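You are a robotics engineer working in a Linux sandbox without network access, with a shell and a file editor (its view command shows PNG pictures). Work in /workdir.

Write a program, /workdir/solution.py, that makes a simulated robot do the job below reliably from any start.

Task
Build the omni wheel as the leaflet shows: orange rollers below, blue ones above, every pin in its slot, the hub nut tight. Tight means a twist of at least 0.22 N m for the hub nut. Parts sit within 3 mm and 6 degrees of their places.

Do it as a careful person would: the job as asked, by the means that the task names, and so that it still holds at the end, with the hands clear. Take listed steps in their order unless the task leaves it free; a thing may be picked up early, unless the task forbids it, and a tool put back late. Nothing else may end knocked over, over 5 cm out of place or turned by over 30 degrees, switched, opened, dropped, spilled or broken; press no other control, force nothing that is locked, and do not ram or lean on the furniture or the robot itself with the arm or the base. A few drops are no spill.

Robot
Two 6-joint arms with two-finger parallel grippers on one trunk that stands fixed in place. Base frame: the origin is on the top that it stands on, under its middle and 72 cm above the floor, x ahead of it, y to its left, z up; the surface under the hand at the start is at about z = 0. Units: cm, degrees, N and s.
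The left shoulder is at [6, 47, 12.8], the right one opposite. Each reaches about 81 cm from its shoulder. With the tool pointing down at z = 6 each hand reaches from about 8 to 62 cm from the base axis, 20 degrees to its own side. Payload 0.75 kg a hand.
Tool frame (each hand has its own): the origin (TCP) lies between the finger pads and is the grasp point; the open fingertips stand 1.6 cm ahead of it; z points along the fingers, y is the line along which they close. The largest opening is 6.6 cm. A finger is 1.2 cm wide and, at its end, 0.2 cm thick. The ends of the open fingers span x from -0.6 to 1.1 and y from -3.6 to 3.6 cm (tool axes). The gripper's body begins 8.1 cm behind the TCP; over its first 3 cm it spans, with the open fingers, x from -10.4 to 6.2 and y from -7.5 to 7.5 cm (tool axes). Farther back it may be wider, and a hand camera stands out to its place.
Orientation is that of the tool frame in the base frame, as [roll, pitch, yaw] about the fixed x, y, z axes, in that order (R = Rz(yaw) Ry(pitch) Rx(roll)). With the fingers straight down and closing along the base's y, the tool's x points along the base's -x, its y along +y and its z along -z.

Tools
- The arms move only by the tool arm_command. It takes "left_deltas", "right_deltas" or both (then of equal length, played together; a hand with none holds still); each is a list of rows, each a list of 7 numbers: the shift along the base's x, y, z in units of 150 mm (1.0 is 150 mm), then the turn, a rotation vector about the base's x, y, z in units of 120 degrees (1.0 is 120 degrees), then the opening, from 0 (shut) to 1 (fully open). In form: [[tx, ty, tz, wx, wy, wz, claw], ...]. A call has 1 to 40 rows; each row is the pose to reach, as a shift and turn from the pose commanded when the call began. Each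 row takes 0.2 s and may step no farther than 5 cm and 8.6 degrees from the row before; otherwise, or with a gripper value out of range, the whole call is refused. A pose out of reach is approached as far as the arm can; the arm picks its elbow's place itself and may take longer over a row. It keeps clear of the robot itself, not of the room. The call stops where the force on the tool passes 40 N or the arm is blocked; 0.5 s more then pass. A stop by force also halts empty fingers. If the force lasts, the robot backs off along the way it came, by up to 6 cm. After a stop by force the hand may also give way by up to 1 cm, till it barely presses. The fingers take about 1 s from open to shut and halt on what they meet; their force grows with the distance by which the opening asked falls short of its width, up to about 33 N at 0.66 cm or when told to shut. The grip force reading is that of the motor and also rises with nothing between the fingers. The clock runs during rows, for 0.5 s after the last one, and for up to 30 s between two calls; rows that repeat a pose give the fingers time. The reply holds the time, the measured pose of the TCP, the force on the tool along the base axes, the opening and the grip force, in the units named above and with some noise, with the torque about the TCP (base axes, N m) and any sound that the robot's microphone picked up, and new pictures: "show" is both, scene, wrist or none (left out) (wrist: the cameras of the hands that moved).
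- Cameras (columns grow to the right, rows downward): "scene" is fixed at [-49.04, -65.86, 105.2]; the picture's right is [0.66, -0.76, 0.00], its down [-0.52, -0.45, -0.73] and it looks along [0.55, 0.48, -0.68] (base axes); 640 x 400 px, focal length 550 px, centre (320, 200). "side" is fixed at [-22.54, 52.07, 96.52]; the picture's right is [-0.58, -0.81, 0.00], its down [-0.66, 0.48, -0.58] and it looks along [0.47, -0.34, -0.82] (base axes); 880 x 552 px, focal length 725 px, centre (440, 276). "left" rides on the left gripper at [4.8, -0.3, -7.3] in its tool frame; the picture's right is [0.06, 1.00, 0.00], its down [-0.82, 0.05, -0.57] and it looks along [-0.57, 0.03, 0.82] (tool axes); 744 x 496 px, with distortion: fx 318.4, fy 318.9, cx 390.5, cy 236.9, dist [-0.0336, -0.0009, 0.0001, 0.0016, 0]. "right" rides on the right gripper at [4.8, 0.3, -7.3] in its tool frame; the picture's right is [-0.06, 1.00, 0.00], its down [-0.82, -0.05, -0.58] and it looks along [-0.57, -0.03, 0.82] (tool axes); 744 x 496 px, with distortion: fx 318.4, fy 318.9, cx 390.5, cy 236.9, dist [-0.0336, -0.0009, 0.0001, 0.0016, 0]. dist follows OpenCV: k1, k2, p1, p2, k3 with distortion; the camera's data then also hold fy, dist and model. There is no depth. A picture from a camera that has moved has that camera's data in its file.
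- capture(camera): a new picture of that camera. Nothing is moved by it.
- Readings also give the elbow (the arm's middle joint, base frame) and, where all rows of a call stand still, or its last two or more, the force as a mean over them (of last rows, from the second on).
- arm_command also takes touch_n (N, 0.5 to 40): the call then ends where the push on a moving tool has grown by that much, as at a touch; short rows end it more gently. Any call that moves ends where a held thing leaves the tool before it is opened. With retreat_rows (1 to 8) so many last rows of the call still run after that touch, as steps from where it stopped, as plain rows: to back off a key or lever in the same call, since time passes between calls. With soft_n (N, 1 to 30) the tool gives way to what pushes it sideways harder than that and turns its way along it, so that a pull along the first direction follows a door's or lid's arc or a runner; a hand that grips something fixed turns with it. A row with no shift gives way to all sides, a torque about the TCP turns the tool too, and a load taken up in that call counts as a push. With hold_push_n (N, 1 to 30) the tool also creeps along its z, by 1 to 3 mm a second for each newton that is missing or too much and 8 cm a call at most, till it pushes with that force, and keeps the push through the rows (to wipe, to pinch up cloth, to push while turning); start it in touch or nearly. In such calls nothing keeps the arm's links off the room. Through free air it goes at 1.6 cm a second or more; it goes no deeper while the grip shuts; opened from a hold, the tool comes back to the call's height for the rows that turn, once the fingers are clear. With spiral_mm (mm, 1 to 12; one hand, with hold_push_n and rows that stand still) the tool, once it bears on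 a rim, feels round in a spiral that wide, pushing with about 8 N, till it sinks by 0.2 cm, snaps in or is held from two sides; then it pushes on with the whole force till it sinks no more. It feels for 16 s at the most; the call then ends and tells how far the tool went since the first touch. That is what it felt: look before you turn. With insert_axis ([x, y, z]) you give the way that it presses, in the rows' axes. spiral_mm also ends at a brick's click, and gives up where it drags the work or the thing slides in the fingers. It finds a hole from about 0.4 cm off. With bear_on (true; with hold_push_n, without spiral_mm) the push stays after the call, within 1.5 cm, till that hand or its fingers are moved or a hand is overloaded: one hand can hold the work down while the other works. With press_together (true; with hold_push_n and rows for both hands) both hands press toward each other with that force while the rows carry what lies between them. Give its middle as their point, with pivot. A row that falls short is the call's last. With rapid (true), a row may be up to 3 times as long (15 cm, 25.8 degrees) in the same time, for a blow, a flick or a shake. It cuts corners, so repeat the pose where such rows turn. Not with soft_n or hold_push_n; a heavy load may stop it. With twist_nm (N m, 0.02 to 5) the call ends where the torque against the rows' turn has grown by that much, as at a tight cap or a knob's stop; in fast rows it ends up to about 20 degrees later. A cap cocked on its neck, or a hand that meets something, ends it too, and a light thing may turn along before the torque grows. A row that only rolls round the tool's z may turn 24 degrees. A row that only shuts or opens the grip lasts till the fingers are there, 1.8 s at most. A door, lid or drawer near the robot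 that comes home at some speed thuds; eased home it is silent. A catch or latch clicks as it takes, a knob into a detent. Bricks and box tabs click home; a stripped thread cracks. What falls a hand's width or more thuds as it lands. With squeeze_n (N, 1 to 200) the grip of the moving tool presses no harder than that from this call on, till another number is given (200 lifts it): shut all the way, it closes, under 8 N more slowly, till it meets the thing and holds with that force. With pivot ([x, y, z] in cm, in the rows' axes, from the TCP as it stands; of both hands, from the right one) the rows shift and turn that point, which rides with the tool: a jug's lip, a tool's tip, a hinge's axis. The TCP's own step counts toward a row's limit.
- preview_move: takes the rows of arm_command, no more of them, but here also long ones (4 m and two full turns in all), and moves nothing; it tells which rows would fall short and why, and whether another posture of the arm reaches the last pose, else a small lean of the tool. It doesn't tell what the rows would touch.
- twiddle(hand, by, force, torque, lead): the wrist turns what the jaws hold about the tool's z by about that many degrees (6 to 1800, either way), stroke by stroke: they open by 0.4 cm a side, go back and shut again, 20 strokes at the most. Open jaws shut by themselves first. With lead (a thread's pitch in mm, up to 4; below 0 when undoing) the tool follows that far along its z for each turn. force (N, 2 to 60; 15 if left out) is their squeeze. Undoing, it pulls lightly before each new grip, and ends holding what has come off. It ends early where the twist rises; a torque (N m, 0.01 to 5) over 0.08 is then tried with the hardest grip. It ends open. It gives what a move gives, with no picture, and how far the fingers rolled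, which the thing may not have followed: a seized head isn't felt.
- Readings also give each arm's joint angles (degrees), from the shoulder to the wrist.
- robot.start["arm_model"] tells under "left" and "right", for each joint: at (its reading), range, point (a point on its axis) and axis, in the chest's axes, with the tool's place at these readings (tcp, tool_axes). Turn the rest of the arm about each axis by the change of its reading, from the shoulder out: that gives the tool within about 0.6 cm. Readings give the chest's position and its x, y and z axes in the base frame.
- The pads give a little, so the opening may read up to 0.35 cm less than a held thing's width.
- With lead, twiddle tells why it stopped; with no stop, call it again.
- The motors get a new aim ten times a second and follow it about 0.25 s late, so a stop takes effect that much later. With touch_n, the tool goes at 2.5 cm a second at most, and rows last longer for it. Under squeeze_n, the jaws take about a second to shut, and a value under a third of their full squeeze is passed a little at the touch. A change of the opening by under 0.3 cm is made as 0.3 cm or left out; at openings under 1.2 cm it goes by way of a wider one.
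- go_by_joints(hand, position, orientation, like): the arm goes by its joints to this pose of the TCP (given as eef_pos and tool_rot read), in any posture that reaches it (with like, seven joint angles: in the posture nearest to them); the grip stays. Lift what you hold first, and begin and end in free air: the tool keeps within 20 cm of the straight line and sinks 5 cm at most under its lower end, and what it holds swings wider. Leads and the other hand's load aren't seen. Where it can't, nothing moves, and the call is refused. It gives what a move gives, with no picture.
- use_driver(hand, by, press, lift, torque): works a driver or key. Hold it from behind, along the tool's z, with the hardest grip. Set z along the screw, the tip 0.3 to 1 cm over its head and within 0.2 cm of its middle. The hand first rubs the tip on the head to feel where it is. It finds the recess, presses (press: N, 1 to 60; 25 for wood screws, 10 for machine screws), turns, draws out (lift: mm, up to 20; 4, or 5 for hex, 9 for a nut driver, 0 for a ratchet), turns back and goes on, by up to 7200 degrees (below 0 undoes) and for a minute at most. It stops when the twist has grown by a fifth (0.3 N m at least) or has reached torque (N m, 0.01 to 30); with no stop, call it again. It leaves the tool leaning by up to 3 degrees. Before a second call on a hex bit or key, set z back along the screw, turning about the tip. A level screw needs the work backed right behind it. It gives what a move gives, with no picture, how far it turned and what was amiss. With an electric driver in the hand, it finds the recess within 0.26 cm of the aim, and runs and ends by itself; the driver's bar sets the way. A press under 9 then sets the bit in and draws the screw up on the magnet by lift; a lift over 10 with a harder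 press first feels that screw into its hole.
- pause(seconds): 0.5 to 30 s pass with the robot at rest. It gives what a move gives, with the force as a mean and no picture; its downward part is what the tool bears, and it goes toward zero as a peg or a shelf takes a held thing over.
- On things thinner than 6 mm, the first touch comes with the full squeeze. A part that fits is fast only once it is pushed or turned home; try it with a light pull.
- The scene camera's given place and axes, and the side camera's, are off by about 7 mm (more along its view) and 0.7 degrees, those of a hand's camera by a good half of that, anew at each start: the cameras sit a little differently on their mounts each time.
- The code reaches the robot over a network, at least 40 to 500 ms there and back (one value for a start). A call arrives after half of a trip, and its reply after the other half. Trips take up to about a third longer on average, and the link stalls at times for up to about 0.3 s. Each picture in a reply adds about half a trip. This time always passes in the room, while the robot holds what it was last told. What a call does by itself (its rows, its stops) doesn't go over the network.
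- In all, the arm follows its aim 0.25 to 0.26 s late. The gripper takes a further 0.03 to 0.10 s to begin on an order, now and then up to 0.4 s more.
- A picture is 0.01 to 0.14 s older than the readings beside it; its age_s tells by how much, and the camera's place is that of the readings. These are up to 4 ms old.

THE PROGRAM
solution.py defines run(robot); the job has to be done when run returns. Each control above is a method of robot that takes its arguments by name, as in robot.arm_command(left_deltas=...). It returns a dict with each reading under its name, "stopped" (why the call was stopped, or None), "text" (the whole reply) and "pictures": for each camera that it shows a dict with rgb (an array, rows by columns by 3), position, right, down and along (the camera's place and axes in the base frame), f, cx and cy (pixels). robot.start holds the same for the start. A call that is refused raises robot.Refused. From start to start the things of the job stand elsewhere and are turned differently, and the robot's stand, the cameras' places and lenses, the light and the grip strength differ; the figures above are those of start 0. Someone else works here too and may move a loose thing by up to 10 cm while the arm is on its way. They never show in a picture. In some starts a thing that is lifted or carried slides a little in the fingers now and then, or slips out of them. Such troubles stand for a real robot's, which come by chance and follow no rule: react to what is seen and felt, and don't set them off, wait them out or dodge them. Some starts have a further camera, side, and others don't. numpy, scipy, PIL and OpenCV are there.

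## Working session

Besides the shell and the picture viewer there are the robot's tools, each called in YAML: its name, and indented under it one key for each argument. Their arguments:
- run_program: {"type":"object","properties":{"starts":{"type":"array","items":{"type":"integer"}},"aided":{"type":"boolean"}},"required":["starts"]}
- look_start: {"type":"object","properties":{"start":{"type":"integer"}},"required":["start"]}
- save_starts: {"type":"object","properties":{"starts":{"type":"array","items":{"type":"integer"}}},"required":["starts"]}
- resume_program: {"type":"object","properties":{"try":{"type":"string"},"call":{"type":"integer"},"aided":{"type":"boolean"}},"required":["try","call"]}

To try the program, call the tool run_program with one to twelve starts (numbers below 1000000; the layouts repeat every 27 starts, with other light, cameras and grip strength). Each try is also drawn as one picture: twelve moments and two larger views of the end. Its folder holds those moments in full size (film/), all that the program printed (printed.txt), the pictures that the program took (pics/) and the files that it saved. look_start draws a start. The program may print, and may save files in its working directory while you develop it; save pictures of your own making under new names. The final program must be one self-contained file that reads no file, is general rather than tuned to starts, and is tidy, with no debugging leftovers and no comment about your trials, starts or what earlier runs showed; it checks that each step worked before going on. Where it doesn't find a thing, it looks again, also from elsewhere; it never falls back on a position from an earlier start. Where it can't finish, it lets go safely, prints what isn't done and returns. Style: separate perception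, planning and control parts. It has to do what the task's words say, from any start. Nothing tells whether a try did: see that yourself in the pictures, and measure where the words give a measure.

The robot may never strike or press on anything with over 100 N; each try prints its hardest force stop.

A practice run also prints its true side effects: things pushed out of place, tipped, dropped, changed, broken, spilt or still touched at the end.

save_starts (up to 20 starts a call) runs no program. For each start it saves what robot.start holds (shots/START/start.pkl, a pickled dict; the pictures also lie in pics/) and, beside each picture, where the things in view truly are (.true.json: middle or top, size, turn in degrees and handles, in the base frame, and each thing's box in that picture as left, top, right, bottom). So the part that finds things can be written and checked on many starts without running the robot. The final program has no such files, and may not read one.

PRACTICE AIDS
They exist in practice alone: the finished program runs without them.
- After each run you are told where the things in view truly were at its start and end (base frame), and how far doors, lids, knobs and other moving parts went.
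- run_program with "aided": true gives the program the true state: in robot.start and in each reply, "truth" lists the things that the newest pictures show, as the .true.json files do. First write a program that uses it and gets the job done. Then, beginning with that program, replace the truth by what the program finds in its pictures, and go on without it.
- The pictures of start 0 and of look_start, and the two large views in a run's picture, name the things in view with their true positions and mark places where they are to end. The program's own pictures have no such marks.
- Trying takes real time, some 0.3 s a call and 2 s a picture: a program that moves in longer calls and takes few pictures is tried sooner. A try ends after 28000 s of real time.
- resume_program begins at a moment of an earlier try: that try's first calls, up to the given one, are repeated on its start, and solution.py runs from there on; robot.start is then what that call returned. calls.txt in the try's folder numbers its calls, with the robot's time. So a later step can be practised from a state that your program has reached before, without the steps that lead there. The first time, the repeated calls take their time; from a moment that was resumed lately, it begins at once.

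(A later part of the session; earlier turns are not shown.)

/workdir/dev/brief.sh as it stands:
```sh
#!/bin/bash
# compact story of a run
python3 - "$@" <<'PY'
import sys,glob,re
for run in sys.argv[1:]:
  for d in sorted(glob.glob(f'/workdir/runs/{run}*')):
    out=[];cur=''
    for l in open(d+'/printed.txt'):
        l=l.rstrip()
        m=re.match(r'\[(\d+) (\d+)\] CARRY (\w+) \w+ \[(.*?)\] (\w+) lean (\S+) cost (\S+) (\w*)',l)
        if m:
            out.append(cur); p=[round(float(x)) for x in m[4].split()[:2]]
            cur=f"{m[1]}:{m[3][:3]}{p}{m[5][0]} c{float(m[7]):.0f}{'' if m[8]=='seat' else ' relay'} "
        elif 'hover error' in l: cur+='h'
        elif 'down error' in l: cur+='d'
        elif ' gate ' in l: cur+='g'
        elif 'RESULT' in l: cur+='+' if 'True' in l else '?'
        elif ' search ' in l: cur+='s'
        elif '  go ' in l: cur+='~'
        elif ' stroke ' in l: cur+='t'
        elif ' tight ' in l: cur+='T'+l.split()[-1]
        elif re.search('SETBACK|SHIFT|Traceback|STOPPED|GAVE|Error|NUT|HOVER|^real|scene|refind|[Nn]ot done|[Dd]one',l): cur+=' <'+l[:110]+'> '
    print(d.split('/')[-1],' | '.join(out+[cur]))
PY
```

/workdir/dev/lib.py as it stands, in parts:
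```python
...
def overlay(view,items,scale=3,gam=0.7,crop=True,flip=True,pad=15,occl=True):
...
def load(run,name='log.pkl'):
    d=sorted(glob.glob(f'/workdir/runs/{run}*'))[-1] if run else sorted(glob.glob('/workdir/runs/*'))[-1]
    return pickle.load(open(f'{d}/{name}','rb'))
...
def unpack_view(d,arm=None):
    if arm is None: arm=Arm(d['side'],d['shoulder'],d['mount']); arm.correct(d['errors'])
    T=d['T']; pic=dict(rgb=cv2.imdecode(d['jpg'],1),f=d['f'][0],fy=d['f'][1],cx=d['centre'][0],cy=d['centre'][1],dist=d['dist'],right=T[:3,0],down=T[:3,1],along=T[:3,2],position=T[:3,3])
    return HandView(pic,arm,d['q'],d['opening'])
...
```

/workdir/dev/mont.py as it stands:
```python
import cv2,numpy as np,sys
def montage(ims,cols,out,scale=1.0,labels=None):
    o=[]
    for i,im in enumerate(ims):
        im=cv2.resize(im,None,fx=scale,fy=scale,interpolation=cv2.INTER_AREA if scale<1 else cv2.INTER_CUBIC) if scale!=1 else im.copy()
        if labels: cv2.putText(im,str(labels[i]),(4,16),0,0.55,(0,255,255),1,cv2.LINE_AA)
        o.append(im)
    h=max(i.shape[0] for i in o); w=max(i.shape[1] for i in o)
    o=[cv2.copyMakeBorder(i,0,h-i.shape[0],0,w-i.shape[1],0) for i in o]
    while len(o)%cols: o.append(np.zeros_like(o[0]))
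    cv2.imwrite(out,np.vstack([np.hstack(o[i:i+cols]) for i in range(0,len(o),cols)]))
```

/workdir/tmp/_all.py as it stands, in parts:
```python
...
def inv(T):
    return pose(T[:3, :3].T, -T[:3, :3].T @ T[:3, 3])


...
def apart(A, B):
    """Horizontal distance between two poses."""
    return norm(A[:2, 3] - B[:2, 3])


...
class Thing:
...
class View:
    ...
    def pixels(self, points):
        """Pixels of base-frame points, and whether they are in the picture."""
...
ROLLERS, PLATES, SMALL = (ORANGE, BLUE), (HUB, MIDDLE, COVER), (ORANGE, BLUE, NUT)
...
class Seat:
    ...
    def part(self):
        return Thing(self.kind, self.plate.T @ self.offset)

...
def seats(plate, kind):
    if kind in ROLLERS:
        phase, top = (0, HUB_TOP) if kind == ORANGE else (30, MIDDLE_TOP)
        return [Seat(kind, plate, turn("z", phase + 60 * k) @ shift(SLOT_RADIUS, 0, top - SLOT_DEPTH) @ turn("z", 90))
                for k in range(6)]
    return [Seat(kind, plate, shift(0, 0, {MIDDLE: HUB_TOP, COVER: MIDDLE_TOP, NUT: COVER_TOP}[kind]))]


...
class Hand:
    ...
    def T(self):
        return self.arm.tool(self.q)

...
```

run_program:
  starts: [21,19,12,4]

```text
start 21: the program ran to its end; ended at 1123 s after 541 calls; force stops 0; side effects: none; picture: runs/020_start21/film.png
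truly, at the start (base frame, cm): wheel hub middle [31.8, -4.6, 4.0], turned -94.0 degrees; middle plate middle [38.3, 40.4, 2.2], turned 115.0 degrees; cover plate middle [25.7, -47.1, 1.1], turned -100.0 degrees; roller middle [12.0, -2.8, 1.1], turned 120.0 degrees; roller middle [46.9, -4.0, 1.1], turned -170.0 degrees; roller middle [47.5, 10.1, 1.1], turned -112.0 degrees; roller middle [12.8, 25.5, 1.1], turned 22.0 degrees; roller middle [6.4, 8.3, 1.1], turned -176.0 degrees; roller middle [41.6, 28.0, 1.1], turned 88.0 degrees; roller middle [12.5, -13.3, 1.1], turned -53.0 degrees; roller middle [20.0, -20.2, 1.1], turned -79.0 degrees; roller middle [47.6, -25.9, 1.1], turned -79.0 degrees; roller middle [53.6, -50.3, 1.1], turned 31.0 degrees; roller middle [46.5, -9.9, 1.1], turned -170.0 degrees; roller middle [40.6, -33.7, 1.1], turned 174.0 degrees; hub nut middle [46.3, -18.0, 0.8], turned 9.0 degrees
truly, at the end (base frame, cm): wheel hub middle [32.5, -4.0, 4.0], turned 131.0 degrees; middle plate middle [32.5, -4.0, 3.9], turned 10.0 degrees; cover plate middle [32.5, -4.1, 5.3], turned 130.0 degrees; roller middle [27.4, -5.0, 1.5], turned 101.0 degrees; roller middle [29.1, -0.1, 1.5], turned 40.0 degrees; roller middle [37.5, -3.1, 1.5], turned 100.0 degrees; roller middle [34.2, 0.8, 1.5], turned 160.0 degrees; roller middle [35.8, -7.9, 1.5], turned 40.0 degrees; roller middle [30.8, -8.8, 1.5], turned -19.0 degrees; roller middle [27.6, -2.3, 4.0], turned -110.0 degrees; roller middle [33.3, -9.1, 4.0], turned -170.0 degrees; roller middle [36.4, -0.7, 4.0], turned 131.0 degrees; roller middle [28.6, -7.4, 4.0], turned -50.0 degrees; roller middle [31.6, 1.0, 4.0], turned 10.0 degrees; roller middle [37.3, -5.8, 4.0], turned 70.0 degrees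; hub nut middle [32.5, -4.0, 7.2], turned 60.0 degrees
5 0.06 3.92
[523 1082]    #239 wheel cover  sup 0.70 n 340 moved [ 0.   -0.14  0.02 -0.2   0.07 -0.06]
[523 1082]    #240 refit hub nu sup 0.60 n 167 moved [-0.05 -0.05 -0.12 -1.63  0.29  0.  ]
[523 1082]   RESULT True [-0.05 -0.05  0.15 -1.63  0.29  0.  ]
[526 1089]   stroke 0.25 -0.4 0.02 3.84
[527 1092]   stroke 155.0 154.6 0.06 3.84
[532 1100]    #241 wheel cover  sup 0.71 n 330 moved [ 0.03  0.03  0.01  0.22 -0.02 -0.41]
[532 1100]    #242 refit hub nu sup 0.62 n 132 moved [-0.03  0.   -0.11  1.01 -0.11 -0.01]
[532 1100]   RESULT True [-0.03  0.    0.04  1.01 -0.11  0.  ]
[534 1104]   stroke 0.15 -0.3 0.15 3.84
[535 1107]   stroke 155.0 153.2 0.5 3.84
[536 1109]   tight 8.0 0.3 0.49
[540 1118]    #243 wheel cover  sup 0.67 n 450 moved [ 0.04  0.14 -0.01  0.06  0.49 -4.18]
[540 1118]    #244 refit hub nu sup 0.54 n 104 moved [ 0.03  0.18 -0.15  2.71  0.13 -0.  ]
[540 1118]   RESULT True [ 0.03  0.18 -0.11  2.71  0.13  0.  ]
Done: the wheel is built and its nut is tight.
real 1101
=================================================================================================================================================================================================================================================================================================================================================================================================================================================================================================================================================================================================================================================================================================================================================================================================================================================================================================================================================================================================================================================================================================================================================================================================================================================================================================================================================================================================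===========================================================================================================================================================

start 19: the program ran to its end; ended at 797 s after 388 calls; force stops 0; side effects: none; picture: runs/020_start19/film.png
truly, at the start (base frame, cm): wheel hub middle [30.5, -0.2, 4.0], turned -87.0 degrees; middle plate middle [31.3, 39.9, 2.2], turned 134.0 degrees; cover plate middle [27.5, -38.0, 1.1], turned 152.0 degrees; roller middle [14.5, -2.7, 1.1], turned -82.0 degrees; roller middle [21.7, 16.6, 1.3], turned 41.0 degrees; roller middle [44.5, -4.4, 1.1], turned -7.0 degrees; roller middle [54.3, 27.7, 1.1], turned 90.0 degrees; roller middle [17.7, 25.9, 1.1], turned 56.0 degrees; roller middle [43.1, 16.1, 1.1], turned 43.0 degrees; roller middle [45.6, 1.0, 1.1], turned 37.0 degrees; roller middle [15.4, 5.7, 1.1], turned 177.0 degrees; roller middle [44.9, 9.0, 1.1], turned 175.0 degrees; roller middle [49.0, -25.7, 1.1], turned -115.0 degrees; roller middle [46.3, -38.2, 1.1], turned 160.0 degrees; roller middle [15.6, -9.6, 1.1], turned 126.0 degrees; hub nut middle [58.1, -24.6, 0.8], turned -172.0 degrees
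truly, at the end (base frame, cm): wheel hub middle [30.4, -0.6, 4.0], turned -89.0 degrees; middle plate middle [30.4, -0.6, 3.9], turned 150.0 degrees; cover plate middle [30.4, -0.6, 5.3], turned 150.0 degrees; roller middle [30.5, -5.7, 1.5], turned 1.0 degrees; roller middle [25.9, 1.9, 1.5], turned 61.0 degrees; roller middle [34.9, -3.1, 1.5], turned -119.0 degrees; roller middle [30.3, 4.5, 1.5], turned 1.0 degrees; roller middle [34.8, 2.0, 1.5], turned 121.0 degrees; roller middle [26.0, -3.2, 1.5], turned 121.0 degrees; roller middle [27.9, 3.9, 4.0], turned 31.0 degrees; roller middle [33.0, 3.8, 4.0], turned 150.0 degrees; roller middle [35.6, -0.7, 4.0], turned 90.0 degrees; roller middle [27.9, -5.1, 4.0], turned -30.0 degrees; roller middle [25.3, -0.6, 4.0], turned 90.0 degrees; roller middle [33.0, -5.0, 4.0], turned 30.0 degrees; hub nut middle [30.4, -0.6, 7.2], turned -32.0 degrees
   stroke 155.0 154.4 0.08 3.89
[369 758]    #160 wheel cover  sup 0.76 n 317 moved [-0.11 -0.2   0.   -0.03  0.01  0.93]
[369 758]    #161 refit hub nu sup 0.64 n 169 moved [-0.06 -0.02 -0.1   0.33 -0.88 -0.  ]
[369 758]   RESULT True [-0.06 -0.02  0.16  0.33 -0.88  0.  ]
[373 767]   stroke 0.4 0.2 0.02 3.9
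[374 769]   stroke 155.0 154.4 0.1 3.9
[379 776]    #162 wheel cover  sup 0.76 n 314 moved [-0.08 -0.04 -0.01 -0.17  0.04  0.75]
[379 776]    #163 refit hub nu sup 0.62 n 162 moved [-0.07 -0.02 -0.13  0.95 -0.38  0.  ]
[379 776]   RESULT True [-0.07 -0.02  0.03  0.95 -0.38  0.  ]
[381 780]   stroke 0.1 -0.3 0.06 3.84
[382 783]   stroke 155.0 152.7 0.36 3.84
[383 784]   tight 8.0 0.6 0.44
[387 793]    #164 wheel cover  sup 0.75 n 436 moved [ 0.03  0.05  0.02  0.11  0.13 -1.05]
[387 793]    #165 refit hub nu sup 0.62 n 117 moved [-0.04 -0.02 -0.02  1.21 -0.74 -0.  ]
[387 793]   RESULT True [-0.04 -0.02  0.01  1.21 -0.74  0.  ]
Done: the wheel is built and its nut is tight.
real 843
============================================================================================================================================================================================================================================================================================================================================================================================================================================================================================================================================================================================================================================================================================================================================================================================================================================================================================================================================================================================================================================================================================================================================================================================================================================================================================================================================================================================================================================================================================================================================================

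start 12: the program ran to its end; ended at 863 s after 429 calls; force stops 0; side effects: none; picture: runs/020_start12/film.png
truly, at the start (base frame, cm): wheel hub middle [40.6, -4.1, 4.0], turned -5.0 degrees; middle plate middle [37.3, 44.4, 2.2], turned 97.0 degrees; cover plate middle [27.5, -44.3, 1.1], turned 4.0 degrees; roller middle [25.5, 7.9, 1.3], turned -113.0 degrees; roller middle [12.9, 21.1, 1.1], turned 53.0 degrees; roller middle [46.3, 9.6, 1.1], turned -110.0 degrees; roller middle [46.8, 32.4, 1.1], turned -59.0 degrees; roller middle [31.3, 7.4, 1.3], turned 112.0 degrees; roller middle [17.5, 13.3, 1.1], turned 162.0 degrees; roller middle [16.2, -3.5, 1.1], turned 113.0 degrees; roller middle [48.6, -31.2, 1.1], turned 50.0 degrees; roller middle [39.9, -40.6, 1.1], turned 39.0 degrees; roller middle [16.5, 6.8, 1.1], turned -125.0 degrees; roller middle [26.6, 0.4, 1.3], turned -106.0 degrees; roller middle [45.7, -23.3, 1.1], turned -74.0 degrees; hub nut middle [53.1, -24.0, 0.8], turned -39.0 degrees
truly, at the end (base frame, cm): wheel hub middle [40.5, -3.9, 4.0], turned -13.0 degrees; middle plate middle [40.5, -3.8, 3.9], turned 47.0 degrees; cover plate middle [40.5, -3.8, 5.3], turned -13.0 degrees; roller middle [41.9, -8.8, 1.5], turned -164.0 degrees; roller middle [35.5, -2.6, 1.5], turned 76.0 degrees; roller middle [39.0, 1.1, 1.5], turned -164.0 degrees; roller middle [44.0, -0.1, 1.5], turned -43.0 degrees; roller middle [45.5, -5.1, 1.5], turned 77.0 degrees; roller middle [37.0, -7.6, 1.5], turned 136.0 degrees; roller middle [41.7, 1.2, 4.0], turned 167.0 degrees; roller middle [39.4, -8.8, 4.0], turned -13.0 degrees; roller middle [35.6, -5.3, 4.0], turned 107.0 degrees; roller middle [45.4, -2.3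, 4.0], turned -74.0 degrees; roller middle [44.3, -7.3, 4.0], turned -133.0 degrees; roller middle [36.8, -0.3, 4.0], turned -133.0 degrees; hub nut middle [40.5, -3.9, 7.2], turned 79.0 degrees
.63 n 168 moved [-0.02 -0.05 -0.11  0.45  0.18  0.  ]
[405 810]   RESULT True [-0.02 -0.05  0.19  0.45  0.18  0.  ]
[410 822]   stroke 0.2 -0.1 0.06 3.92
[411 825]   stroke 155.0 154.2 0.07 3.92
[416 832]    #183 wheel cover  sup 0.80 n 342 moved [ 0.04 -0.    0.01 -0.01 -0.04  0.21]
[416 832]    #184 refit hub nu sup 0.62 n 168 moved [ 0.   -0.07 -0.12 -0.58 -0.7   0.  ]
[416 832]   RESULT True [ 0.   -0.07  0.08 -0.58 -0.7   0.  ]
[420 841]   stroke 0.5 -0.1 0.01 3.83
[421 844]   stroke 155.0 153.2 0.43 3.87
[422 846]   tight 8.0 0.7 0.37
[423 847]   tight 14.0 2.1 0.4
[424 849]   tight 20.0 3.0 0.56
[428 858]    #185 wheel cover  sup 0.34 n 515 moved [-0.04  0.08 -0.01 -0.43 -0.34 -4.11]
[428 858]    #186 refind cover  sup 0.77 n 480 moved [-0.01  0.07  0.   -0.32  0.48 -7.89]
[428 858]    #187 refit hub nu sup 0.68 n 124 moved [-0.07 -0.1  -0.04  0.09  1.01  0.01]
[428 858]   RESULT True [-0.07 -0.1   0.04  0.09  1.01  0.  ]
Done: the wheel is built and its nut is tight.
real 892
=====================================================================================================================================================================================================================================================================================================================================================================================================================================================================================================================================================================================================================================================================================================================================================================================================================================================================================================================================================================================================================================================================================================================================================================================================================================================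=======================================================================================================================================================================================================================================================================================================

start 4: the program ran to its end; ended at 779 s after 378 calls; force stops 0; side effects: none; picture: runs/020_start4/film.png
truly, at the start (base frame, cm): wheel hub middle [19.2, -1.7, 3.9], turned -103.0 degrees; middle plate middle [34.6, 46.7, 2.2], turned 20.0 degrees; cover plate middle [30.3, -47.0, 1.1], turned 8.0 degrees; roller middle [46.5, 4.2, 1.1], turned -164.0 degrees; roller middle [32.6, 1.7, 1.3], turned 130.0 degrees; roller middle [43.9, 23.4, 1.1], turned 108.0 degrees; roller middle [15.5, 16.6, 1.1], turned -68.0 degrees; roller middle [35.4, -6.3, 1.3], turned 63.0 degrees; roller middle [7.0, 13.7, 1.1], turned 126.0 degrees; roller middle [29.8, -34.1, 1.1], turned 24.0 degrees; roller middle [53.9, -29.6, 1.1], turned -106.0 degrees; roller middle [41.3, -4.2, 1.3], turned -3.0 degrees; roller middle [38.6, -25.1, 1.5], turned -173.0 degrees; roller middle [44.3, -17.6, 1.1], turned -124.0 degrees; roller middle [18.4, -27.8, 1.1], turned -40.0 degrees; hub nut middle [41.7, -36.2, 0.8], turned -1.0 degrees
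truly, at the end (base frame, cm): wheel hub middle [18.5, -1.6, 3.9], turned 39.0 degrees; middle plate middle [18.5, -1.6, 3.8], turned 158.0 degrees; cover plate middle [18.5, -1.6, 5.3], turned 158.0 degrees; roller middle [23.3, -3.4, 1.5], turned 69.0 degrees; roller middle [22.5, 1.7, 1.5], turned -51.0 degrees; roller middle [13.8, 0.3, 1.3], turned -111.0 degrees; roller middle [19.3, -6.6, 1.4], turned -171.0 degrees; roller middle [17.7, 3.5, 1.4], turned -171.0 degrees; roller middle [14.5, -4.8, 1.3], turned -51.0 degrees; roller middle [15.3, 2.4, 3.9], turned -142.0 degrees; roller middle [16.6, -6.3, 3.9], turned -22.0 degrees; roller middle [23.6, -0.8, 4.1], turned 98.0 degrees; roller middle [21.7, -5.7, 4.0], turned -141.0 degrees; roller middle [13.4, -2.4, 3.9], turned 99.0 degrees; roller middle [20.3, 3.2, 4.0], turned 159.0 degrees; hub nut middle [18.4, -1.6, 7.1], turned 115.0 degrees
  RESULT True [ 0.07 -0.08  0.07 -1.33 -1.02  0.  ]
[358 737]   stroke 0.1 -0.7 0.07 3.91
[359 739]   stroke 155.0 154.1 0.04 3.91
[364 747]    #160 wheel cover  sup 0.70 n 338 moved [-0.01  0.03 -0.03 -0.02 -0.06 -0.78]
[364 747]    #161 refit hub nu sup 0.56 n 126 moved [ 0.11 -0.   -0.06  1.57 -1.17  0.01]
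[364 747]   RESULT True [ 0.11 -0.    0.01  1.57 -1.17  0.  ]
[367 754]   stroke 0.2 -1.3 0.23 3.84
[368 756]   tight 8.0 1.0 0.28
[369 757]   tight 14.0 2.2 0.35
[370 759]   tight 20.0 3.5 0.37
[371 762]   stroke 155.0 153.1 0.33 3.88
[372 764]   tight 8.0 0.6 0.41
[373 765]   tight 14.0 0.9 0.62
[377 774]    #162 wheel cover  sup 0.19 n 531 moved [ 0.04  0.26  0.14 -0.17 -0.03  1.35]
[377 774]    #163 refind cover  sup 0.71 n 440 moved [-0.15 -0.06  0.02  0.24  0.84 27.73]
[377 774]    #164 refit hub nu sup 0.57 n 115 moved [ 0.02  0.17 -0.09  2.8  -1.21 -0.03]
[377 774]   RESULT True [ 0.02  0.16 -0.07  2.8  -1.21  0.  ]
Done: the wheel is built and its nut is tight.
real 869
============================================================================================================================================================================================================================================================================================================================================================================================================================================================================================================================================================================================================================================================================================================================================================================================================================================================================================================================================================================================================================================================================================================================================================================================================================================================================================================================================================================================================================================================================================================================================================
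```

```bash
cd /workdir && dev/brief.sh 020
```

```text
020_start12 ~~~ <[32 80] scene {'hub': 1, 'mid': 1, 'cov': 1, 'ora': 6, 'blu': 6, 'rac': 4, 'lea': 1}>  | 32:ora[13, 21]l c1 hhdhhdhd+ | 76:ora[46, 33]l c1 ~ <[78 193] SETBACK the orange roller isn't where it was> s | 80:ora[46, 10]l c2 hd+ | 98:ora[46, 33]l c4 hd+ | 115:ora[25, 8]r c3 ~~hd+ | 135:ora[17, 13]r c5 hdhhd+ | 160:ora[31, 8]r c6 hd+ | 178:mid[36, 45]l c5 ++++++hgg+ | 197:blu[16, -4]l c1 hd+ | 213:blu[49, -30]r c1 hd+ | 231:blu[41, -40]r c1 hhdhd+ | 256:blu[46, -23]r c2 hdhd+ | 280:blu[27, 1]r c3 hd+ | 295:blu[16, 7]r c8 hd+ | 312:cov[29, -44]r c1 ++++++hgg+ | 331:hub[54, -23]r c22 relay  | 342:hub[14, -9]r c4 hg+tt+tt+tt+tt+tt+tt+ttT0.37T0.4T0.56 <[428 858]    #186 refind cover  sup 0.77 n 480 moved [-0.01  0.07  0.   -0.32  0.48 -7.89]> + <Done: the wheel is built and its nut is tight.>  <real 892> 
020_start19 sss <[35 110] scene {'hub': 1, 'mid': 1, 'cov': 1, 'ora': 6, 'blu': 6, 'rac': 4, 'lea': 1}>  | 35:ora[15, -3]r c1 hd+ | 50:ora[18, 25]l c1 hd+ | 67:ora[44, 16]l c1 hd+ | 82:ora[45, -5]r c2 hd+ | 99:ora[22, 16]l c3 hd+ | 117:ora[55, 27]l c8 hhd+ | 137:mid[32, 39]l c0 ++++++hgg+ | 157:blu[47, -39]r c1 hd+ | 173:blu[16, -10]r c1 hd+ | 192:blu[16, 5]l c1 hd+ | 209:blu[49, -26]r c2 hd+ | 226:blu[46, 9]l c4 hhd+ | 246:blu[46, 0]l c5 ~~~ <[249 521] SETBACK the arm didn't get where it was sent>  | 249:blu[46, 0]r c8  <[252 531] SETBACK the blue roller isn't where it was> s | 255:blu[45, -9]r c4 hhd+ | 277:cov[28, -39]r c0 ++++++hgg+ | 296:hub[59, -25]r c21 relay  | 307:hub[14, -15]r c3 hg+t+tt+tt+tt+tt+tt+ttT0.44+ <Done: the wheel is built and its nut is tight.>  <real 843> 
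020_start21 ~ <[31 82] scene {'hub': 1, 'mid': 1, 'cov': 1, 'ora': 6, 'blu': 6, 'rac': 4, 'lea': 1}>  | 31:ora[48, 10]l c2 ~hdhhd+ | 54:ora[47, -4]r c3 hd+ | 75:ora[42, 28]l c4 ~hdhhdhhdhdhhd <[127 293] SETBACK the orange roller doesn't go into its place>  | 132:ora[13, 25]l c3 ~hhdhd+ | 160:ora[12, -3]r c7 hhd+ | 181:ora[47, 0]r c7  <[190 425] SETBACK the fingers didn't get hold of the orange roller>  | 190:ora[48, 0]l c9 ~hd+ | 209:ora[7, 8]l c10 hd+ | 226:mid[39, 40]l c2 ~~++++++hgg+ | 250:blu[20, -20]r c1 ~hhdhhdhhhdhhdhhd <[314 660] SETBACK the blue roller doesn't go into its place>  | 319:blu[17, 3]l c1 hd+ | 335:blu[13, -13]r c1 hd+ | 353:blu[53, -51]r c1 hhhd+ | 381:blu[47, -26]r c1 hhd+ | 402:blu[47, -10]r c2 hd+ | 419:blu[40, -34]r c6 hd+ | 435:cov[25, -47]r c2 ++++++hgg+ | 453:hub[46, -18]r c3 ~hgg+t+tt+tt+tt+tt+tt+tt+ttT0.49+ <Done: the wheel is built and its nut is tight.>  <real 1101> 
020_start4  <[31 77] scene {'hub': 1, 'mid': 1, 'cov': 1, 'ora': 6, 'blu': 6, 'rac': 4, 'lea': 1}>  | 31:ora[36, -6]r c1 hd+ | 48:ora[44, 24]l c1 hd+ | 65:ora[7, 14]l c1 hd+ | 83:ora[33, 2]r c2 hd+ | 99:ora[16, 17]l c3 hd+ | 118:ora[46, 4]l c6 hd+ | 136:mid[34, 47]l c0 ++++++hhgg+ | 157:blu[30, -34]r c1 hd+ | 173:blu[44, -17]r c2 hhd+ | 191:blu[41, -4]r c2 hd+ | 207:blu[18, -28]r c2 hd+ | 223:blu[54, -29]r c2 hd+ | 241:blu[39, -25]r c22 relay  | 253:blu[38, 0]r c4 hd+ | 269:cov[31, -47]r c0 ++++++hgg+ | 289:hub[42, -36]r c3 hg+t+tt+tt+tt+tt+tt+tt+tT0.28T0.35T0.37tT0.41T0.62 <[377 774]    #163 refind cover  sup 0.71 n 440 moved [-0.15 -0.06  0.02  0.24  0.84 27.73]> + <Done: the wheel is built and its nut is tight.>  <real 869> 
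```

View /workdir/runs/020_start4/film.png

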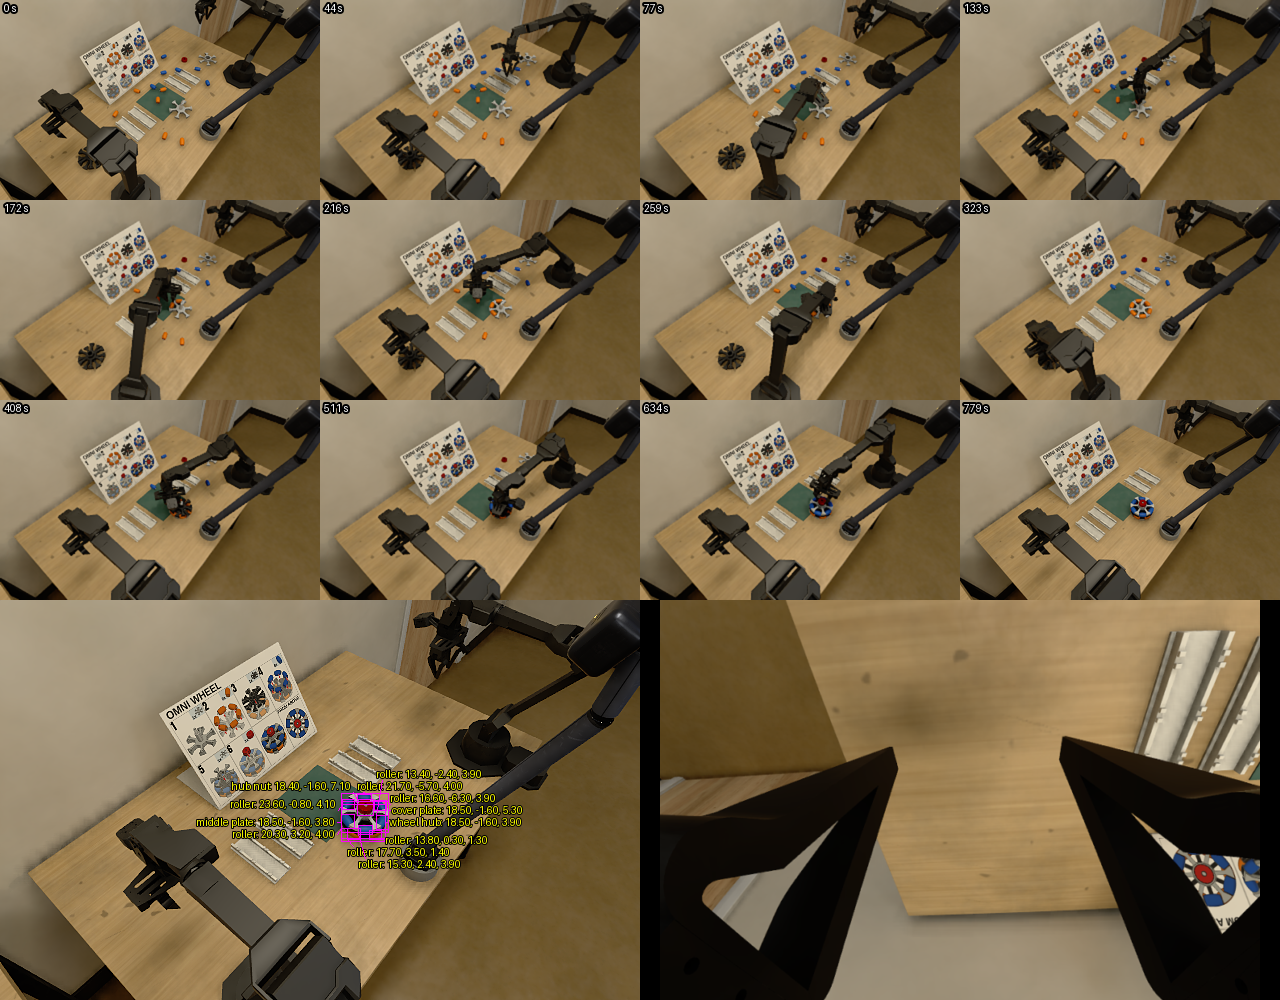

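```bash
cd /workdir && awk -F'[[ ]' '{c=$2+0} (c>=75&&c<=132)||(c>=181&&c<=191)||(c>=250&&c<=315)' runs/020_start21/printed.txt | grep -v ' load \| wheel ' | cut -c1-170; echo; awk -F'[[ ]' '{c=$2+0} (c>=246&&c<=258)' runs/020_start19/printed.txt | cut -c1-190;  echo; awk -F'[[ ]' '{c=$2+0} (c>=76&&c<=80)||(c>=98&&c<=102)' runs/020_start12/printed.txt | cut -c1-190
```

```text
[75 197]    #23 refit orange sup 0.92 n 114 moved [ 0.14 -0.04  0.12 -0.   -0.1  -0.31]
[75 197]   RESULT True [ 0.1  -0.04  0.12  0.    0.   -0.3 ]
[75 197] CARRY orange roller [42.09 27.72  1.25] left lean 10.0 cost 3.71 seat [36.74 -2.63  1.44]
[77 207]   go right 1 True [ 26.14 -46.86  22.41] miss [0.14 0.16 0.41] None
[79 210]    #24 refit orange sup 0.71 n 162 moved [-0.07  0.04 -0.1  -0.03 -0.25 -0.87]
[81 215]   at grip [-0.05  0.13 -0.04 -0.08 -0.03  0.06] tilt 9.73
[82 216]   gripped 2.16 32.3
[89 230]   hover error [ 0.07 -0.06  1.53  0.   -0.39  0.22] tilt 16.41
[91 233]   down error [-0.06 -0.01  0.87  0.    1.33  1.41]
[94 237]   hover error [0.13 0.08 1.57 0.   0.05 1.83] tilt 16.29
[96 240]   hover error [ 0.03 -0.    1.72  0.   -0.03 -0.17] tilt 16.34
[98 242]   down error [-0.11  0.06  0.93  0.    1.52  2.33]
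[104 254]   hover error [ 0.38  0.41  1.8   0.   -0.3   2.04] tilt 16.63
[109 264]   hover error [ 0.07  0.03  2.03  0.    0.8  -0.03] tilt 16.19
[111 267]   down error [-0.05 -0.02  0.9   0.    0.9   0.84]
[115 274]   hover error [ 0.05  0.11  1.74  0.   -0.02  0.86] tilt 16.22
[117 277]   down error [-0.04  0.11  0.89  0.    1.06  1.43]
[120 281]   hover error [0.24 0.16 1.59 0.   0.05 1.63] tilt 16.17
[124 289]   hover error [-0.11 -0.02  1.64  0.   -0.06  0.02] tilt 16.23
[126 291]   down error [-0.21 -0.01  0.96  0.    1.19  0.31]
[127 293] SETBACK the orange roller doesn't go into its place
[132 302] CARRY orange roller [13.45 25.33  1.24] left lean 0.0 cost 2.98 seat [27.66 -6.41  1.46]
[181 401]    #79 refit orange sup 0.88 n 136 moved [-0.01  0.    0.15  0.    5.01  0.54]
[181 401]   RESULT True [-0.04  0.02  0.12  0.    4.82  0.37]
[181 401] CARRY orange roller [47.    0.    1.25] right lean 10.0 cost 7.42 seat [37.43 -3.15  1.53]
[183 409]    #80 refit orange sup 0.65 n 162 moved [-0.09 -0.51 -0.09 -0.    0.11 -0.58]
[188 421]   at grip [ 0.22  0.08 -0.71 -0.49  0.33 -0.23] tilt 11.07
[188 421]   gripped 3.44 0.0
[190 425] SETBACK the fingers didn't get hold of the orange roller
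[190 425] CARRY orange roller [47.51 -0.09  1.16] left lean 19.0 cost 9.48 seat [37.43 -3.15  1.53]
[191 431]   go right 1 True [ 26.23 -46.85  22.57] miss [0.23 0.17 0.57] None
[250 541]    #111 refit middle sup 0.70 n 854 moved [-0.02  0.    0.03  0.15  0.04 -0.07]
[250 541]   RESULT True [-0.02  0.    0.03  0.15  0.04 -0.07]
[250 541] CARRY blue roller [ 20.04 -20.25   1.24] right lean 0.0 cost 0.97 seat [27.52 -3.65  4.1 ]
[251 550]   go left 4 True [26.16 47.   22.75] miss [0.16 0.02 0.75] None
[254 556]    #112 refit blue r sup 0.67 n 159 moved [-0.03  0.01 -0.09 -0.02  0.15 -0.04]
[256 560]   at grip [-0.1  -0.02  0.06  0.21  0.08 -0.26] tilt 0.13
[257 561]   gripped 2.16 32.3
[265 577]   hover error [-0.16 -0.07  1.52  0.    0.12 -0.74] tilt 10.23
[267 580]   hover error [-0.02  0.01  1.79  0.   -0.06 -0.54] tilt 10.28
[269 583]   down error [-0.03  0.04  0.85  0.    4.65  2.47]
[273 589]   hover error [0.14 0.07 1.71 0.   3.56 2.1 ] tilt 10.09
[277 597]   hover error [-0.    0.01  1.82  0.   -0.32 -0.53] tilt 9.99
[279 600]   down error [-0.09  0.05  0.83  0.    4.21  1.17]
[282 604]   hover error [0.04 0.02 1.55 0.   5.28 1.23] tilt 11.71
[287 614]   hover error [-0.12  0.11  1.58  0.    0.88  0.36] tilt 12.1
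[291 621]   hover error [-0.07 -0.07  1.69  0.    0.75  0.04] tilt 12.51
[293 624]   down error [ 0.01 -0.01  0.69  0.    4.89  1.74]
[296 628]   hover error [ 0.08 -0.    1.81  0.    5.84  1.66] tilt 20.01
[299 634]   hover error [-0.06 -0.08  1.73  0.   -0.15 -0.74] tilt 20.02
[301 636]   down error [ 0.02 -0.02  0.96  0.    1.04  0.75]
[306 645]   hover error [ 0.17  0.03  1.64  0.   -0.23  1.44] tilt 19.85
[311 655]   hover error [-0.05  0.    1.63  0.    0.4  -1.09] tilt 20.27
[313 658]   down error [-0.03 -0.03  1.01  0.    0.85  0.26]
[314 660] SETBACK the blue roller doesn't go into its place

[246 515]    #115 wheel middle sup 0.71 n 499 moved [-0.03 -0.01 -0.1  -0.52 -0.28 -0.13]
[246 515]    #116 refit blue r sup 0.87 n 112 moved [-0.07  0.03 -0.05 -0.    1.16 -1.2 ]
[246 515]   RESULT True [-0.06 -0.02  0.    0.    0.86 -1.07]
[246 515] CARRY blue roller [46.2   0.5   1.25] left lean 0.0 cost 5.36 seat [28.67  3.47  4.05]
[247 519]   go left 3 True [45.64  0.86  7.19] miss [ 0.18 -0.07  1.44] None
[248 520]   go left 1 True [45.36  1.13  4.62] miss [-0.1   0.2  -1.13] None
[249 521]   go left 1 True [45.4   0.94  5.07] miss [-0.05  0.01 -0.68] None
[249 521] SETBACK the arm didn't get where it was sent
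[249 521] CARRY blue roller [46.2   0.5   1.25] right lean 19.0 cost 7.78 seat [28.67  3.47  4.05]
[252 531]    #117 refit blue r sup 0.00 n 154 moved [0. 0. 0. 0. 0. 0.]
[252 531] SETBACK the blue roller isn't where it was
[255 539]   search blue roller left (46, 6)
[255 539] CARRY blue roller [45.   -9.11  1.24] right lean 0.0 cost 3.64 seat [28.67  3.47  4.05]
[258 547]    #118 refit blue r sup 0.74 n 160 moved [-0.15  0.11 -0.07  0.01  0.16 -0.11]

[76 187]    #19 wheel hub sup 0.64 n 445 moved [ 0.04 -0.02  0.08 -0.01 -0.08  0.09]
[76 187]    #20 refit orange sup 0.79 n 138 moved [ 0.06  0.06  0.13  0.   -1.7   0.01]
[76 187]   RESULT True [ 0.03  0.03  0.06  0.   -1.68 -0.08]
[76 187] CARRY orange roller [45.87 32.86  1.25] left lean 0.0 cost 1.37 seat [38.41  1.06  1.48]
[77 193]   go left 3 True [46.   32.21  6.17] miss [-0.03 -0.37  0.35] None
[78 193]    #21 refit orange sup 0.42 n 162 moved [ 0.22 -0.43 -0.03  0.   -0.03  1.44]
[78 193] SETBACK the orange roller isn't where it was
[80 197]   search orange roller left (38, 28)
[80 197] CARRY orange roller [46.07 10.49  1.25] left lean 0.0 cost 1.51 seat [38.41  1.06  1.48]
[98 232]    #29 wheel hub sup 0.70 n 427 moved [ 0.04  0.    0.04 -0.1  -0.17  0.11]
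[98 232]    #30 refit orange sup 0.86 n 135 moved [-0.04  0.05  0.17  0.    5.18  0.25]
[98 232]   RESULT True [-0.02  0.04  0.15  0.    5.08  0.13]
[98 232] CARRY orange roller [46.11 33.31  1.24] left lean 10.0 cost 3.55 seat [43.54  0.79  1.45]
[100 238]    #31 refit orange sup 0.58 n 160 moved [-0.04  0.01 -0.12 -0.   -0.39 -0.96]
```

```bash
cd /workdir && awk -F'[[ ]' '{c=$2+0} (c>=89&&c<=98)||(c>=267&&c<=269)||(c>=299&&c<=301)' runs/020_start21/printed.txt | cut -c1-170; cat > dev/t37.py <<'EOF'
from lib import *
L=load(sys.argv[1]); ims=[]; labs=[]
for c in map(int,sys.argv[2:]):
    F=[f for f in L['fits'] if f['call']==c]; v=unpack_view(F[0]['view'])
    items=[Thing(f['kind'],f['T']) for f in F]
    im=overlay(v,items,3,crop=False,flip=False); uv=v.pixels(items[0].T[None,:3,3])[0][0]*3
    x,y=uv.astype(int); ims.append(np.ascontiguousarray(im[max(y-330,0):y+270,max(x-300,0):x+300][::-1,::-1])); labs.append(c)
montage(ims,2,'/workdir/tmp/a.png',1.0,labs)
EOF
cd dev && python3 t37.py 020_start21 96 98 299 301
```

```text
[89 230]    #27 load orange sup 0.77 n 116 moved [-0.03 -0.    0.03  0.    0.13  0.15]
[89 230]    #28 wheel hub sup 0.74 n 333 moved [ 0.03 -0.01  0.01  0.   -0.19  0.02]
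[89 230]   hover error [ 0.07 -0.06  1.53  0.   -0.39  0.22] tilt 16.41
[91 233]    #29 load orange sup 0.75 n 116 moved [ 0.   -0.   -0.01 -0.   -0.26  0.13]
[91 233]    #30 wheel hub sup 0.73 n 320 moved [ 0.03  0.03  0.01  0.01  0.12 -1.29]
[91 233]   down error [-0.06 -0.01  0.87  0.    1.33  1.41]
[94 237]    #31 load orange sup 0.78 n 116 moved [-0.    0.    0.01 -0.    0.03 -0.05]
[94 237]    #32 wheel hub sup 0.75 n 352 moved [ 0.01 -0.03 -0.01 -0.04 -0.08 -0.35]
[94 237]   hover error [0.13 0.08 1.57 0.   0.05 1.83] tilt 16.29
[96 240]    #33 load orange sup 0.78 n 116 moved [ 0.    0.    0.   -0.   -0.02 -0.05]
[96 240]    #34 wheel hub sup 0.75 n 331 moved [ 0.01  0.01  0.04 -0.02  0.1  -0.  ]
[96 240]   hover error [ 0.03 -0.    1.72  0.   -0.03 -0.17] tilt 16.34
[98 242]    #35 load orange sup 0.75 n 116 moved [-0.   -0.    0.   -0.   -0.07  0.02]
[98 242]    #36 wheel hub sup 0.73 n 322 moved [ 0.13  0.02 -0.    0.11 -0.05 -2.15]
[98 242]   down error [-0.11  0.06  0.93  0.    1.52  2.33]
[267 580]    #117 load blue r sup 0.75 n 117 moved [-0.   -0.01 -0.01  0.    0.19 -0.56]
[267 580]    #118 wheel middle sup 0.68 n 574 moved [ 0.02 -0.02 -0.01  0.02 -0.04 -0.07]
[267 580]   hover error [-0.02  0.01  1.79  0.   -0.06 -0.54] tilt 10.28
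[269 583]    #119 load blue r sup 0.65 n 121 moved [-0.    0.01  0.03  0.   -3.49  0.21]
[269 583]    #120 wheel middle sup 0.67 n 568 moved [-0.01  0.01 -0.03 -0.1  -0.01 -1.71]
[269 583]   down error [-0.03  0.04  0.85  0.    4.65  2.47]
[299 634]    #137 load blue r sup 0.77 n 128 moved [ 0.    0.    0.02  0.    0.3  -0.55]
[299 634]    #138 wheel middle sup 0.74 n 560 moved [ 0.02 -0.02 -0.01 -0.08 -0.1  -0.01]
[299 634]   hover error [-0.06 -0.08  1.73  0.   -0.15 -0.74] tilt 20.02
[301 636]    #139 load blue r sup 0.64 n 128 moved [-0.09 -0.02  0.17 -0.   -0.63  0.68]
[301 636]    #140 wheel middle sup 0.75 n 542 moved [ 0.02  0.03 -0.01  0.   -0.05 -0.13]
[301 636]   down error [ 0.02 -0.02  0.96  0.    1.04  0.75]
```

View /workdir/tmp/a.png

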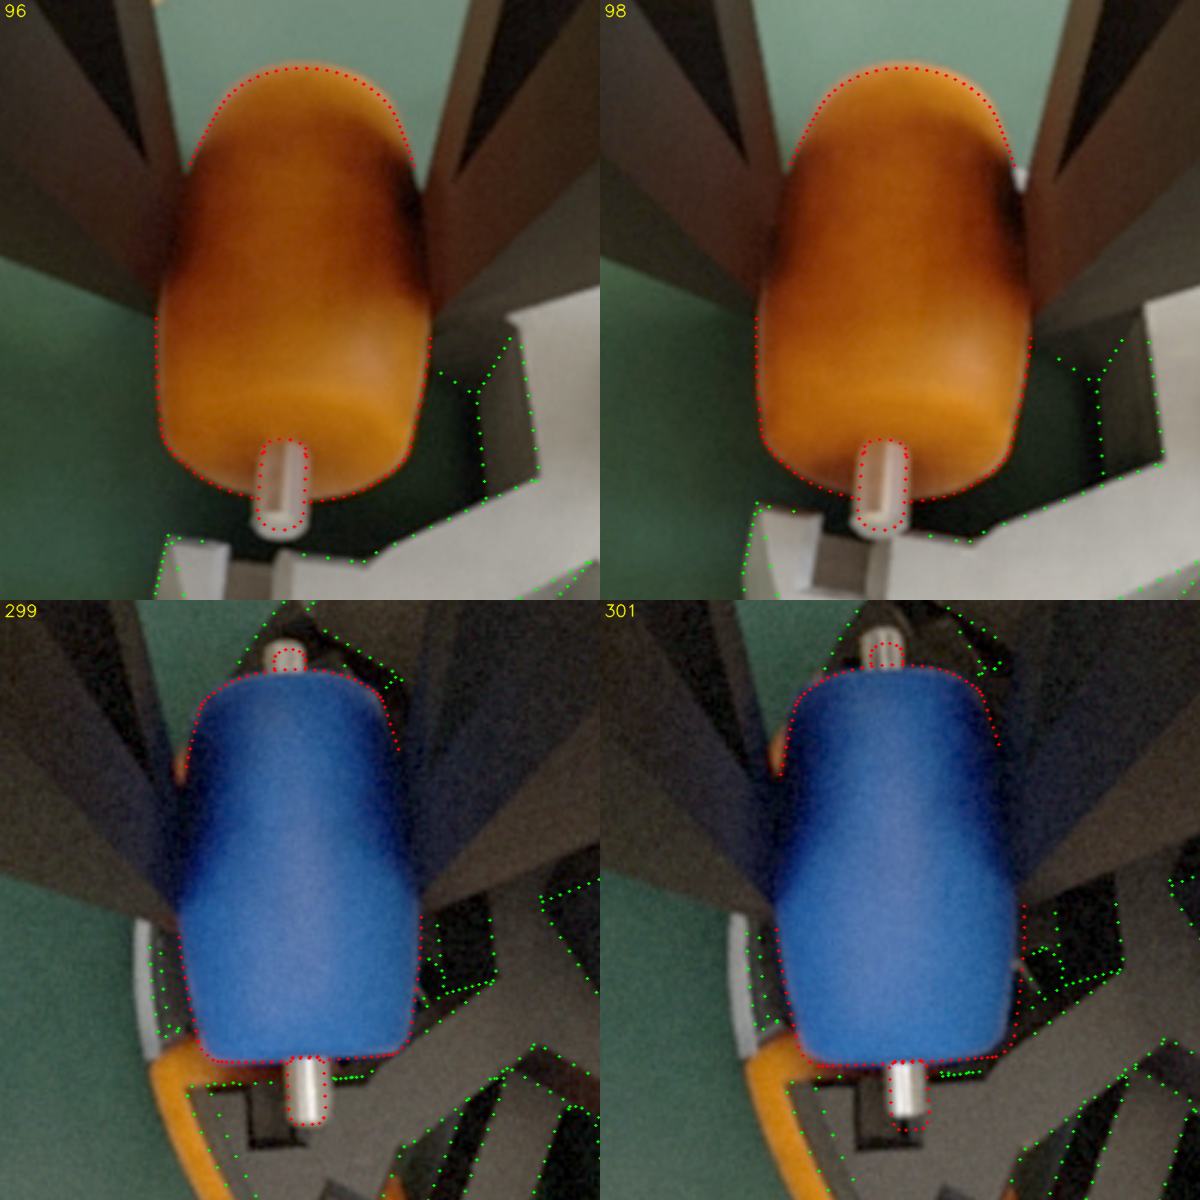

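```bash
cd /workdir && python3 -c "
import json,glob
d=json.load(open('shots/0/pics/000_scene.true.json')) if glob.glob('shots/0/pics/000_scene.true.json') else json.load(open(glob.glob('shots/0/pics/*.true.json')[0]))
d=d if isinstance(d,list) else d['things']
print([t for t in d if t['name']=='roller'][:2])
"; cat > dev/t38.py <<'EOF'
from lib import *
import re
def descents(pattern):
  for d in sorted(glob.glob('/workdir/runs/'+pattern)):
    L=pickle.load(open(d+'/log.pkl','rb')); by={}
    for f in L['fits']: by.setdefault(f['call'],[]).append(f)
    last=None
    for l in open(d+'/printed.txt'):
        m=re.match(r'\[(\d+) \d+\]\s+(hover|down) error \[(.*?)\]',l)
        if not m: continue
        c=int(m[1]); e=np.array(m[3].split(),float); F=by[c]
        if F[0]['kind'] not in ROLLERS or len(F)<2: continue
        if m[2]=='hover': last=(e,F); continue
        w=F[1]; ss=seats(Thing(w['kind'],w['T']),F[0]['kind']); s=min(ss,key=lambda s:apart(s.part.T,F[0]['T']))
        tool=F[0]['view']['tool']; sg=np.sign(tool[:3,0]@s.part.T[:3,0]); ih=inv(tool)@F[0]['T']; lean=math.degrees(math.asin(ih[2,0]*np.sign(ih[0,0])))
        yield d.split('/')[-1],c,F[0]['view']['side'],F[0]['kind'][:3],sg,lean,last[0],e,last[1],F
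if __name__=='__main__':
  rows=list(descents(sys.argv[1]))
  for run in sorted({r[0] for r in rows}):
    for side in ('left','right'):
        R=[r for r in rows if r[0]==run and r[2]==side]
        ok=[r for r in R if r[7][2]<0.5]; bad=[r for r in R if r[7][2]>=0.5]
        print(run,side,'ok:',' '.join('%+.2f>%+.2f(%d)'%(r[6][0]*r[4],r[7][0]*r[4],r[5]) for r in ok))
        if bad: print('      bad:',' '.join('%+.2f>%+.2f(%d) p%+.1f'%(r[6][0]*r[4],r[7][0]*r[4],r[5],(r[7][4]-r[6][4])*r[4]) for r in bad))
EOF
cd dev && python3 t38.py '020*'
```

```text
[{'name': 'roller', 'centre': [47.4, 4.0, 1.1], 'size': [4.8, 2.3, 2.3], 'yaw': 135.0, 'tilt': 0, 'foot_top_z': [0.0, 2.3], 'box': [343, 172, 360, 180]}, {'name': 'roller', 'centre': [19.7, 20.3, 1.1], 'size': [4.8, 2.3, 2.3], 'yaw': -154.0, 'tilt': 0, 'foot_top_z': [0.0, 2.3], 'box': [236, 193, 247, 206]}]
020_start12 left ok: +0.10>-0.03(7) -0.01>-0.02(-2) +0.03>-0.09(-10) +0.06>-0.04(-3)
      bad: -0.05>+0.02(1) p+4.3 +0.03>-0.22(6) p+0.1
020_start12 right ok: -0.02>-0.02(-12) -0.07>-0.01(3) -0.01>-0.01(-10) +0.05>-0.01(-3) +0.02>-0.04(1) +0.08>-0.03(-1) -0.03>-0.09(-10) -0.00>-0.13(-8)
      bad: -0.04>-0.00(3) p+6.1 +0.06>-0.01(0) p+1.8 -0.08>-0.23(-1) p+2.2
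020_start19 left ok: +0.01>-0.01(-4) -0.05>-0.04(-2) +0.12>-0.01(0) -0.08>-0.04(20) -0.05>-0.03(-2) +0.01>-0.02(-11)
020_start19 right ok: +0.08>+0.04(1) +0.06>-0.04(-2) +0.09>-0.02(0) -0.06>-0.04(0) +0.05>-0.03(0) -0.00>-0.03(0)
020_start21 left ok: +0.02>+0.06(1) +0.02>-0.03(-1) +0.10>-0.02(-20) -0.03>-0.04(19) +0.02>-0.01(-2)
      bad: +0.00>-0.02(2) p+7.0 +0.07>-0.06(-13) p+1.7 +0.03>-0.11(-13) p+1.6 +0.07>-0.05(-12) p+0.1 +0.05>-0.04(-12) p+1.1 -0.11>-0.21(-12) p+1.2 -0.07>-0.22(-1) p+1.9
020_start21 right ok: +0.05>+0.09(-1) -0.02>+0.04(-6) +0.14>+0.04(-1) +0.04>+0.01(-3) -0.08>-0.07(-3) +0.02>-0.02(-3) -0.07>-0.01(-3)
      bad: -0.02>-0.03(1) p+4.7 -0.00>-0.09(4) p+4.5 -0.07>+0.01(11) p+4.1 -0.06>+0.02(14) p+1.2 -0.05>-0.03(14) p+0.4
020_start4 left ok: +0.04>-0.02(-1) +0.06>-0.05(0) -0.01>-0.07(0) -0.03>+0.03(6)
020_start4 right ok: -0.06>-0.03(-6) +0.04>-0.04(0) +0.10>-0.06(-2) +0.03>+0.01(-1) +0.02>-0.02(-1) +0.01>+0.11(-2) +0.02>-0.01(1) +0.08>-0.08(0)
```

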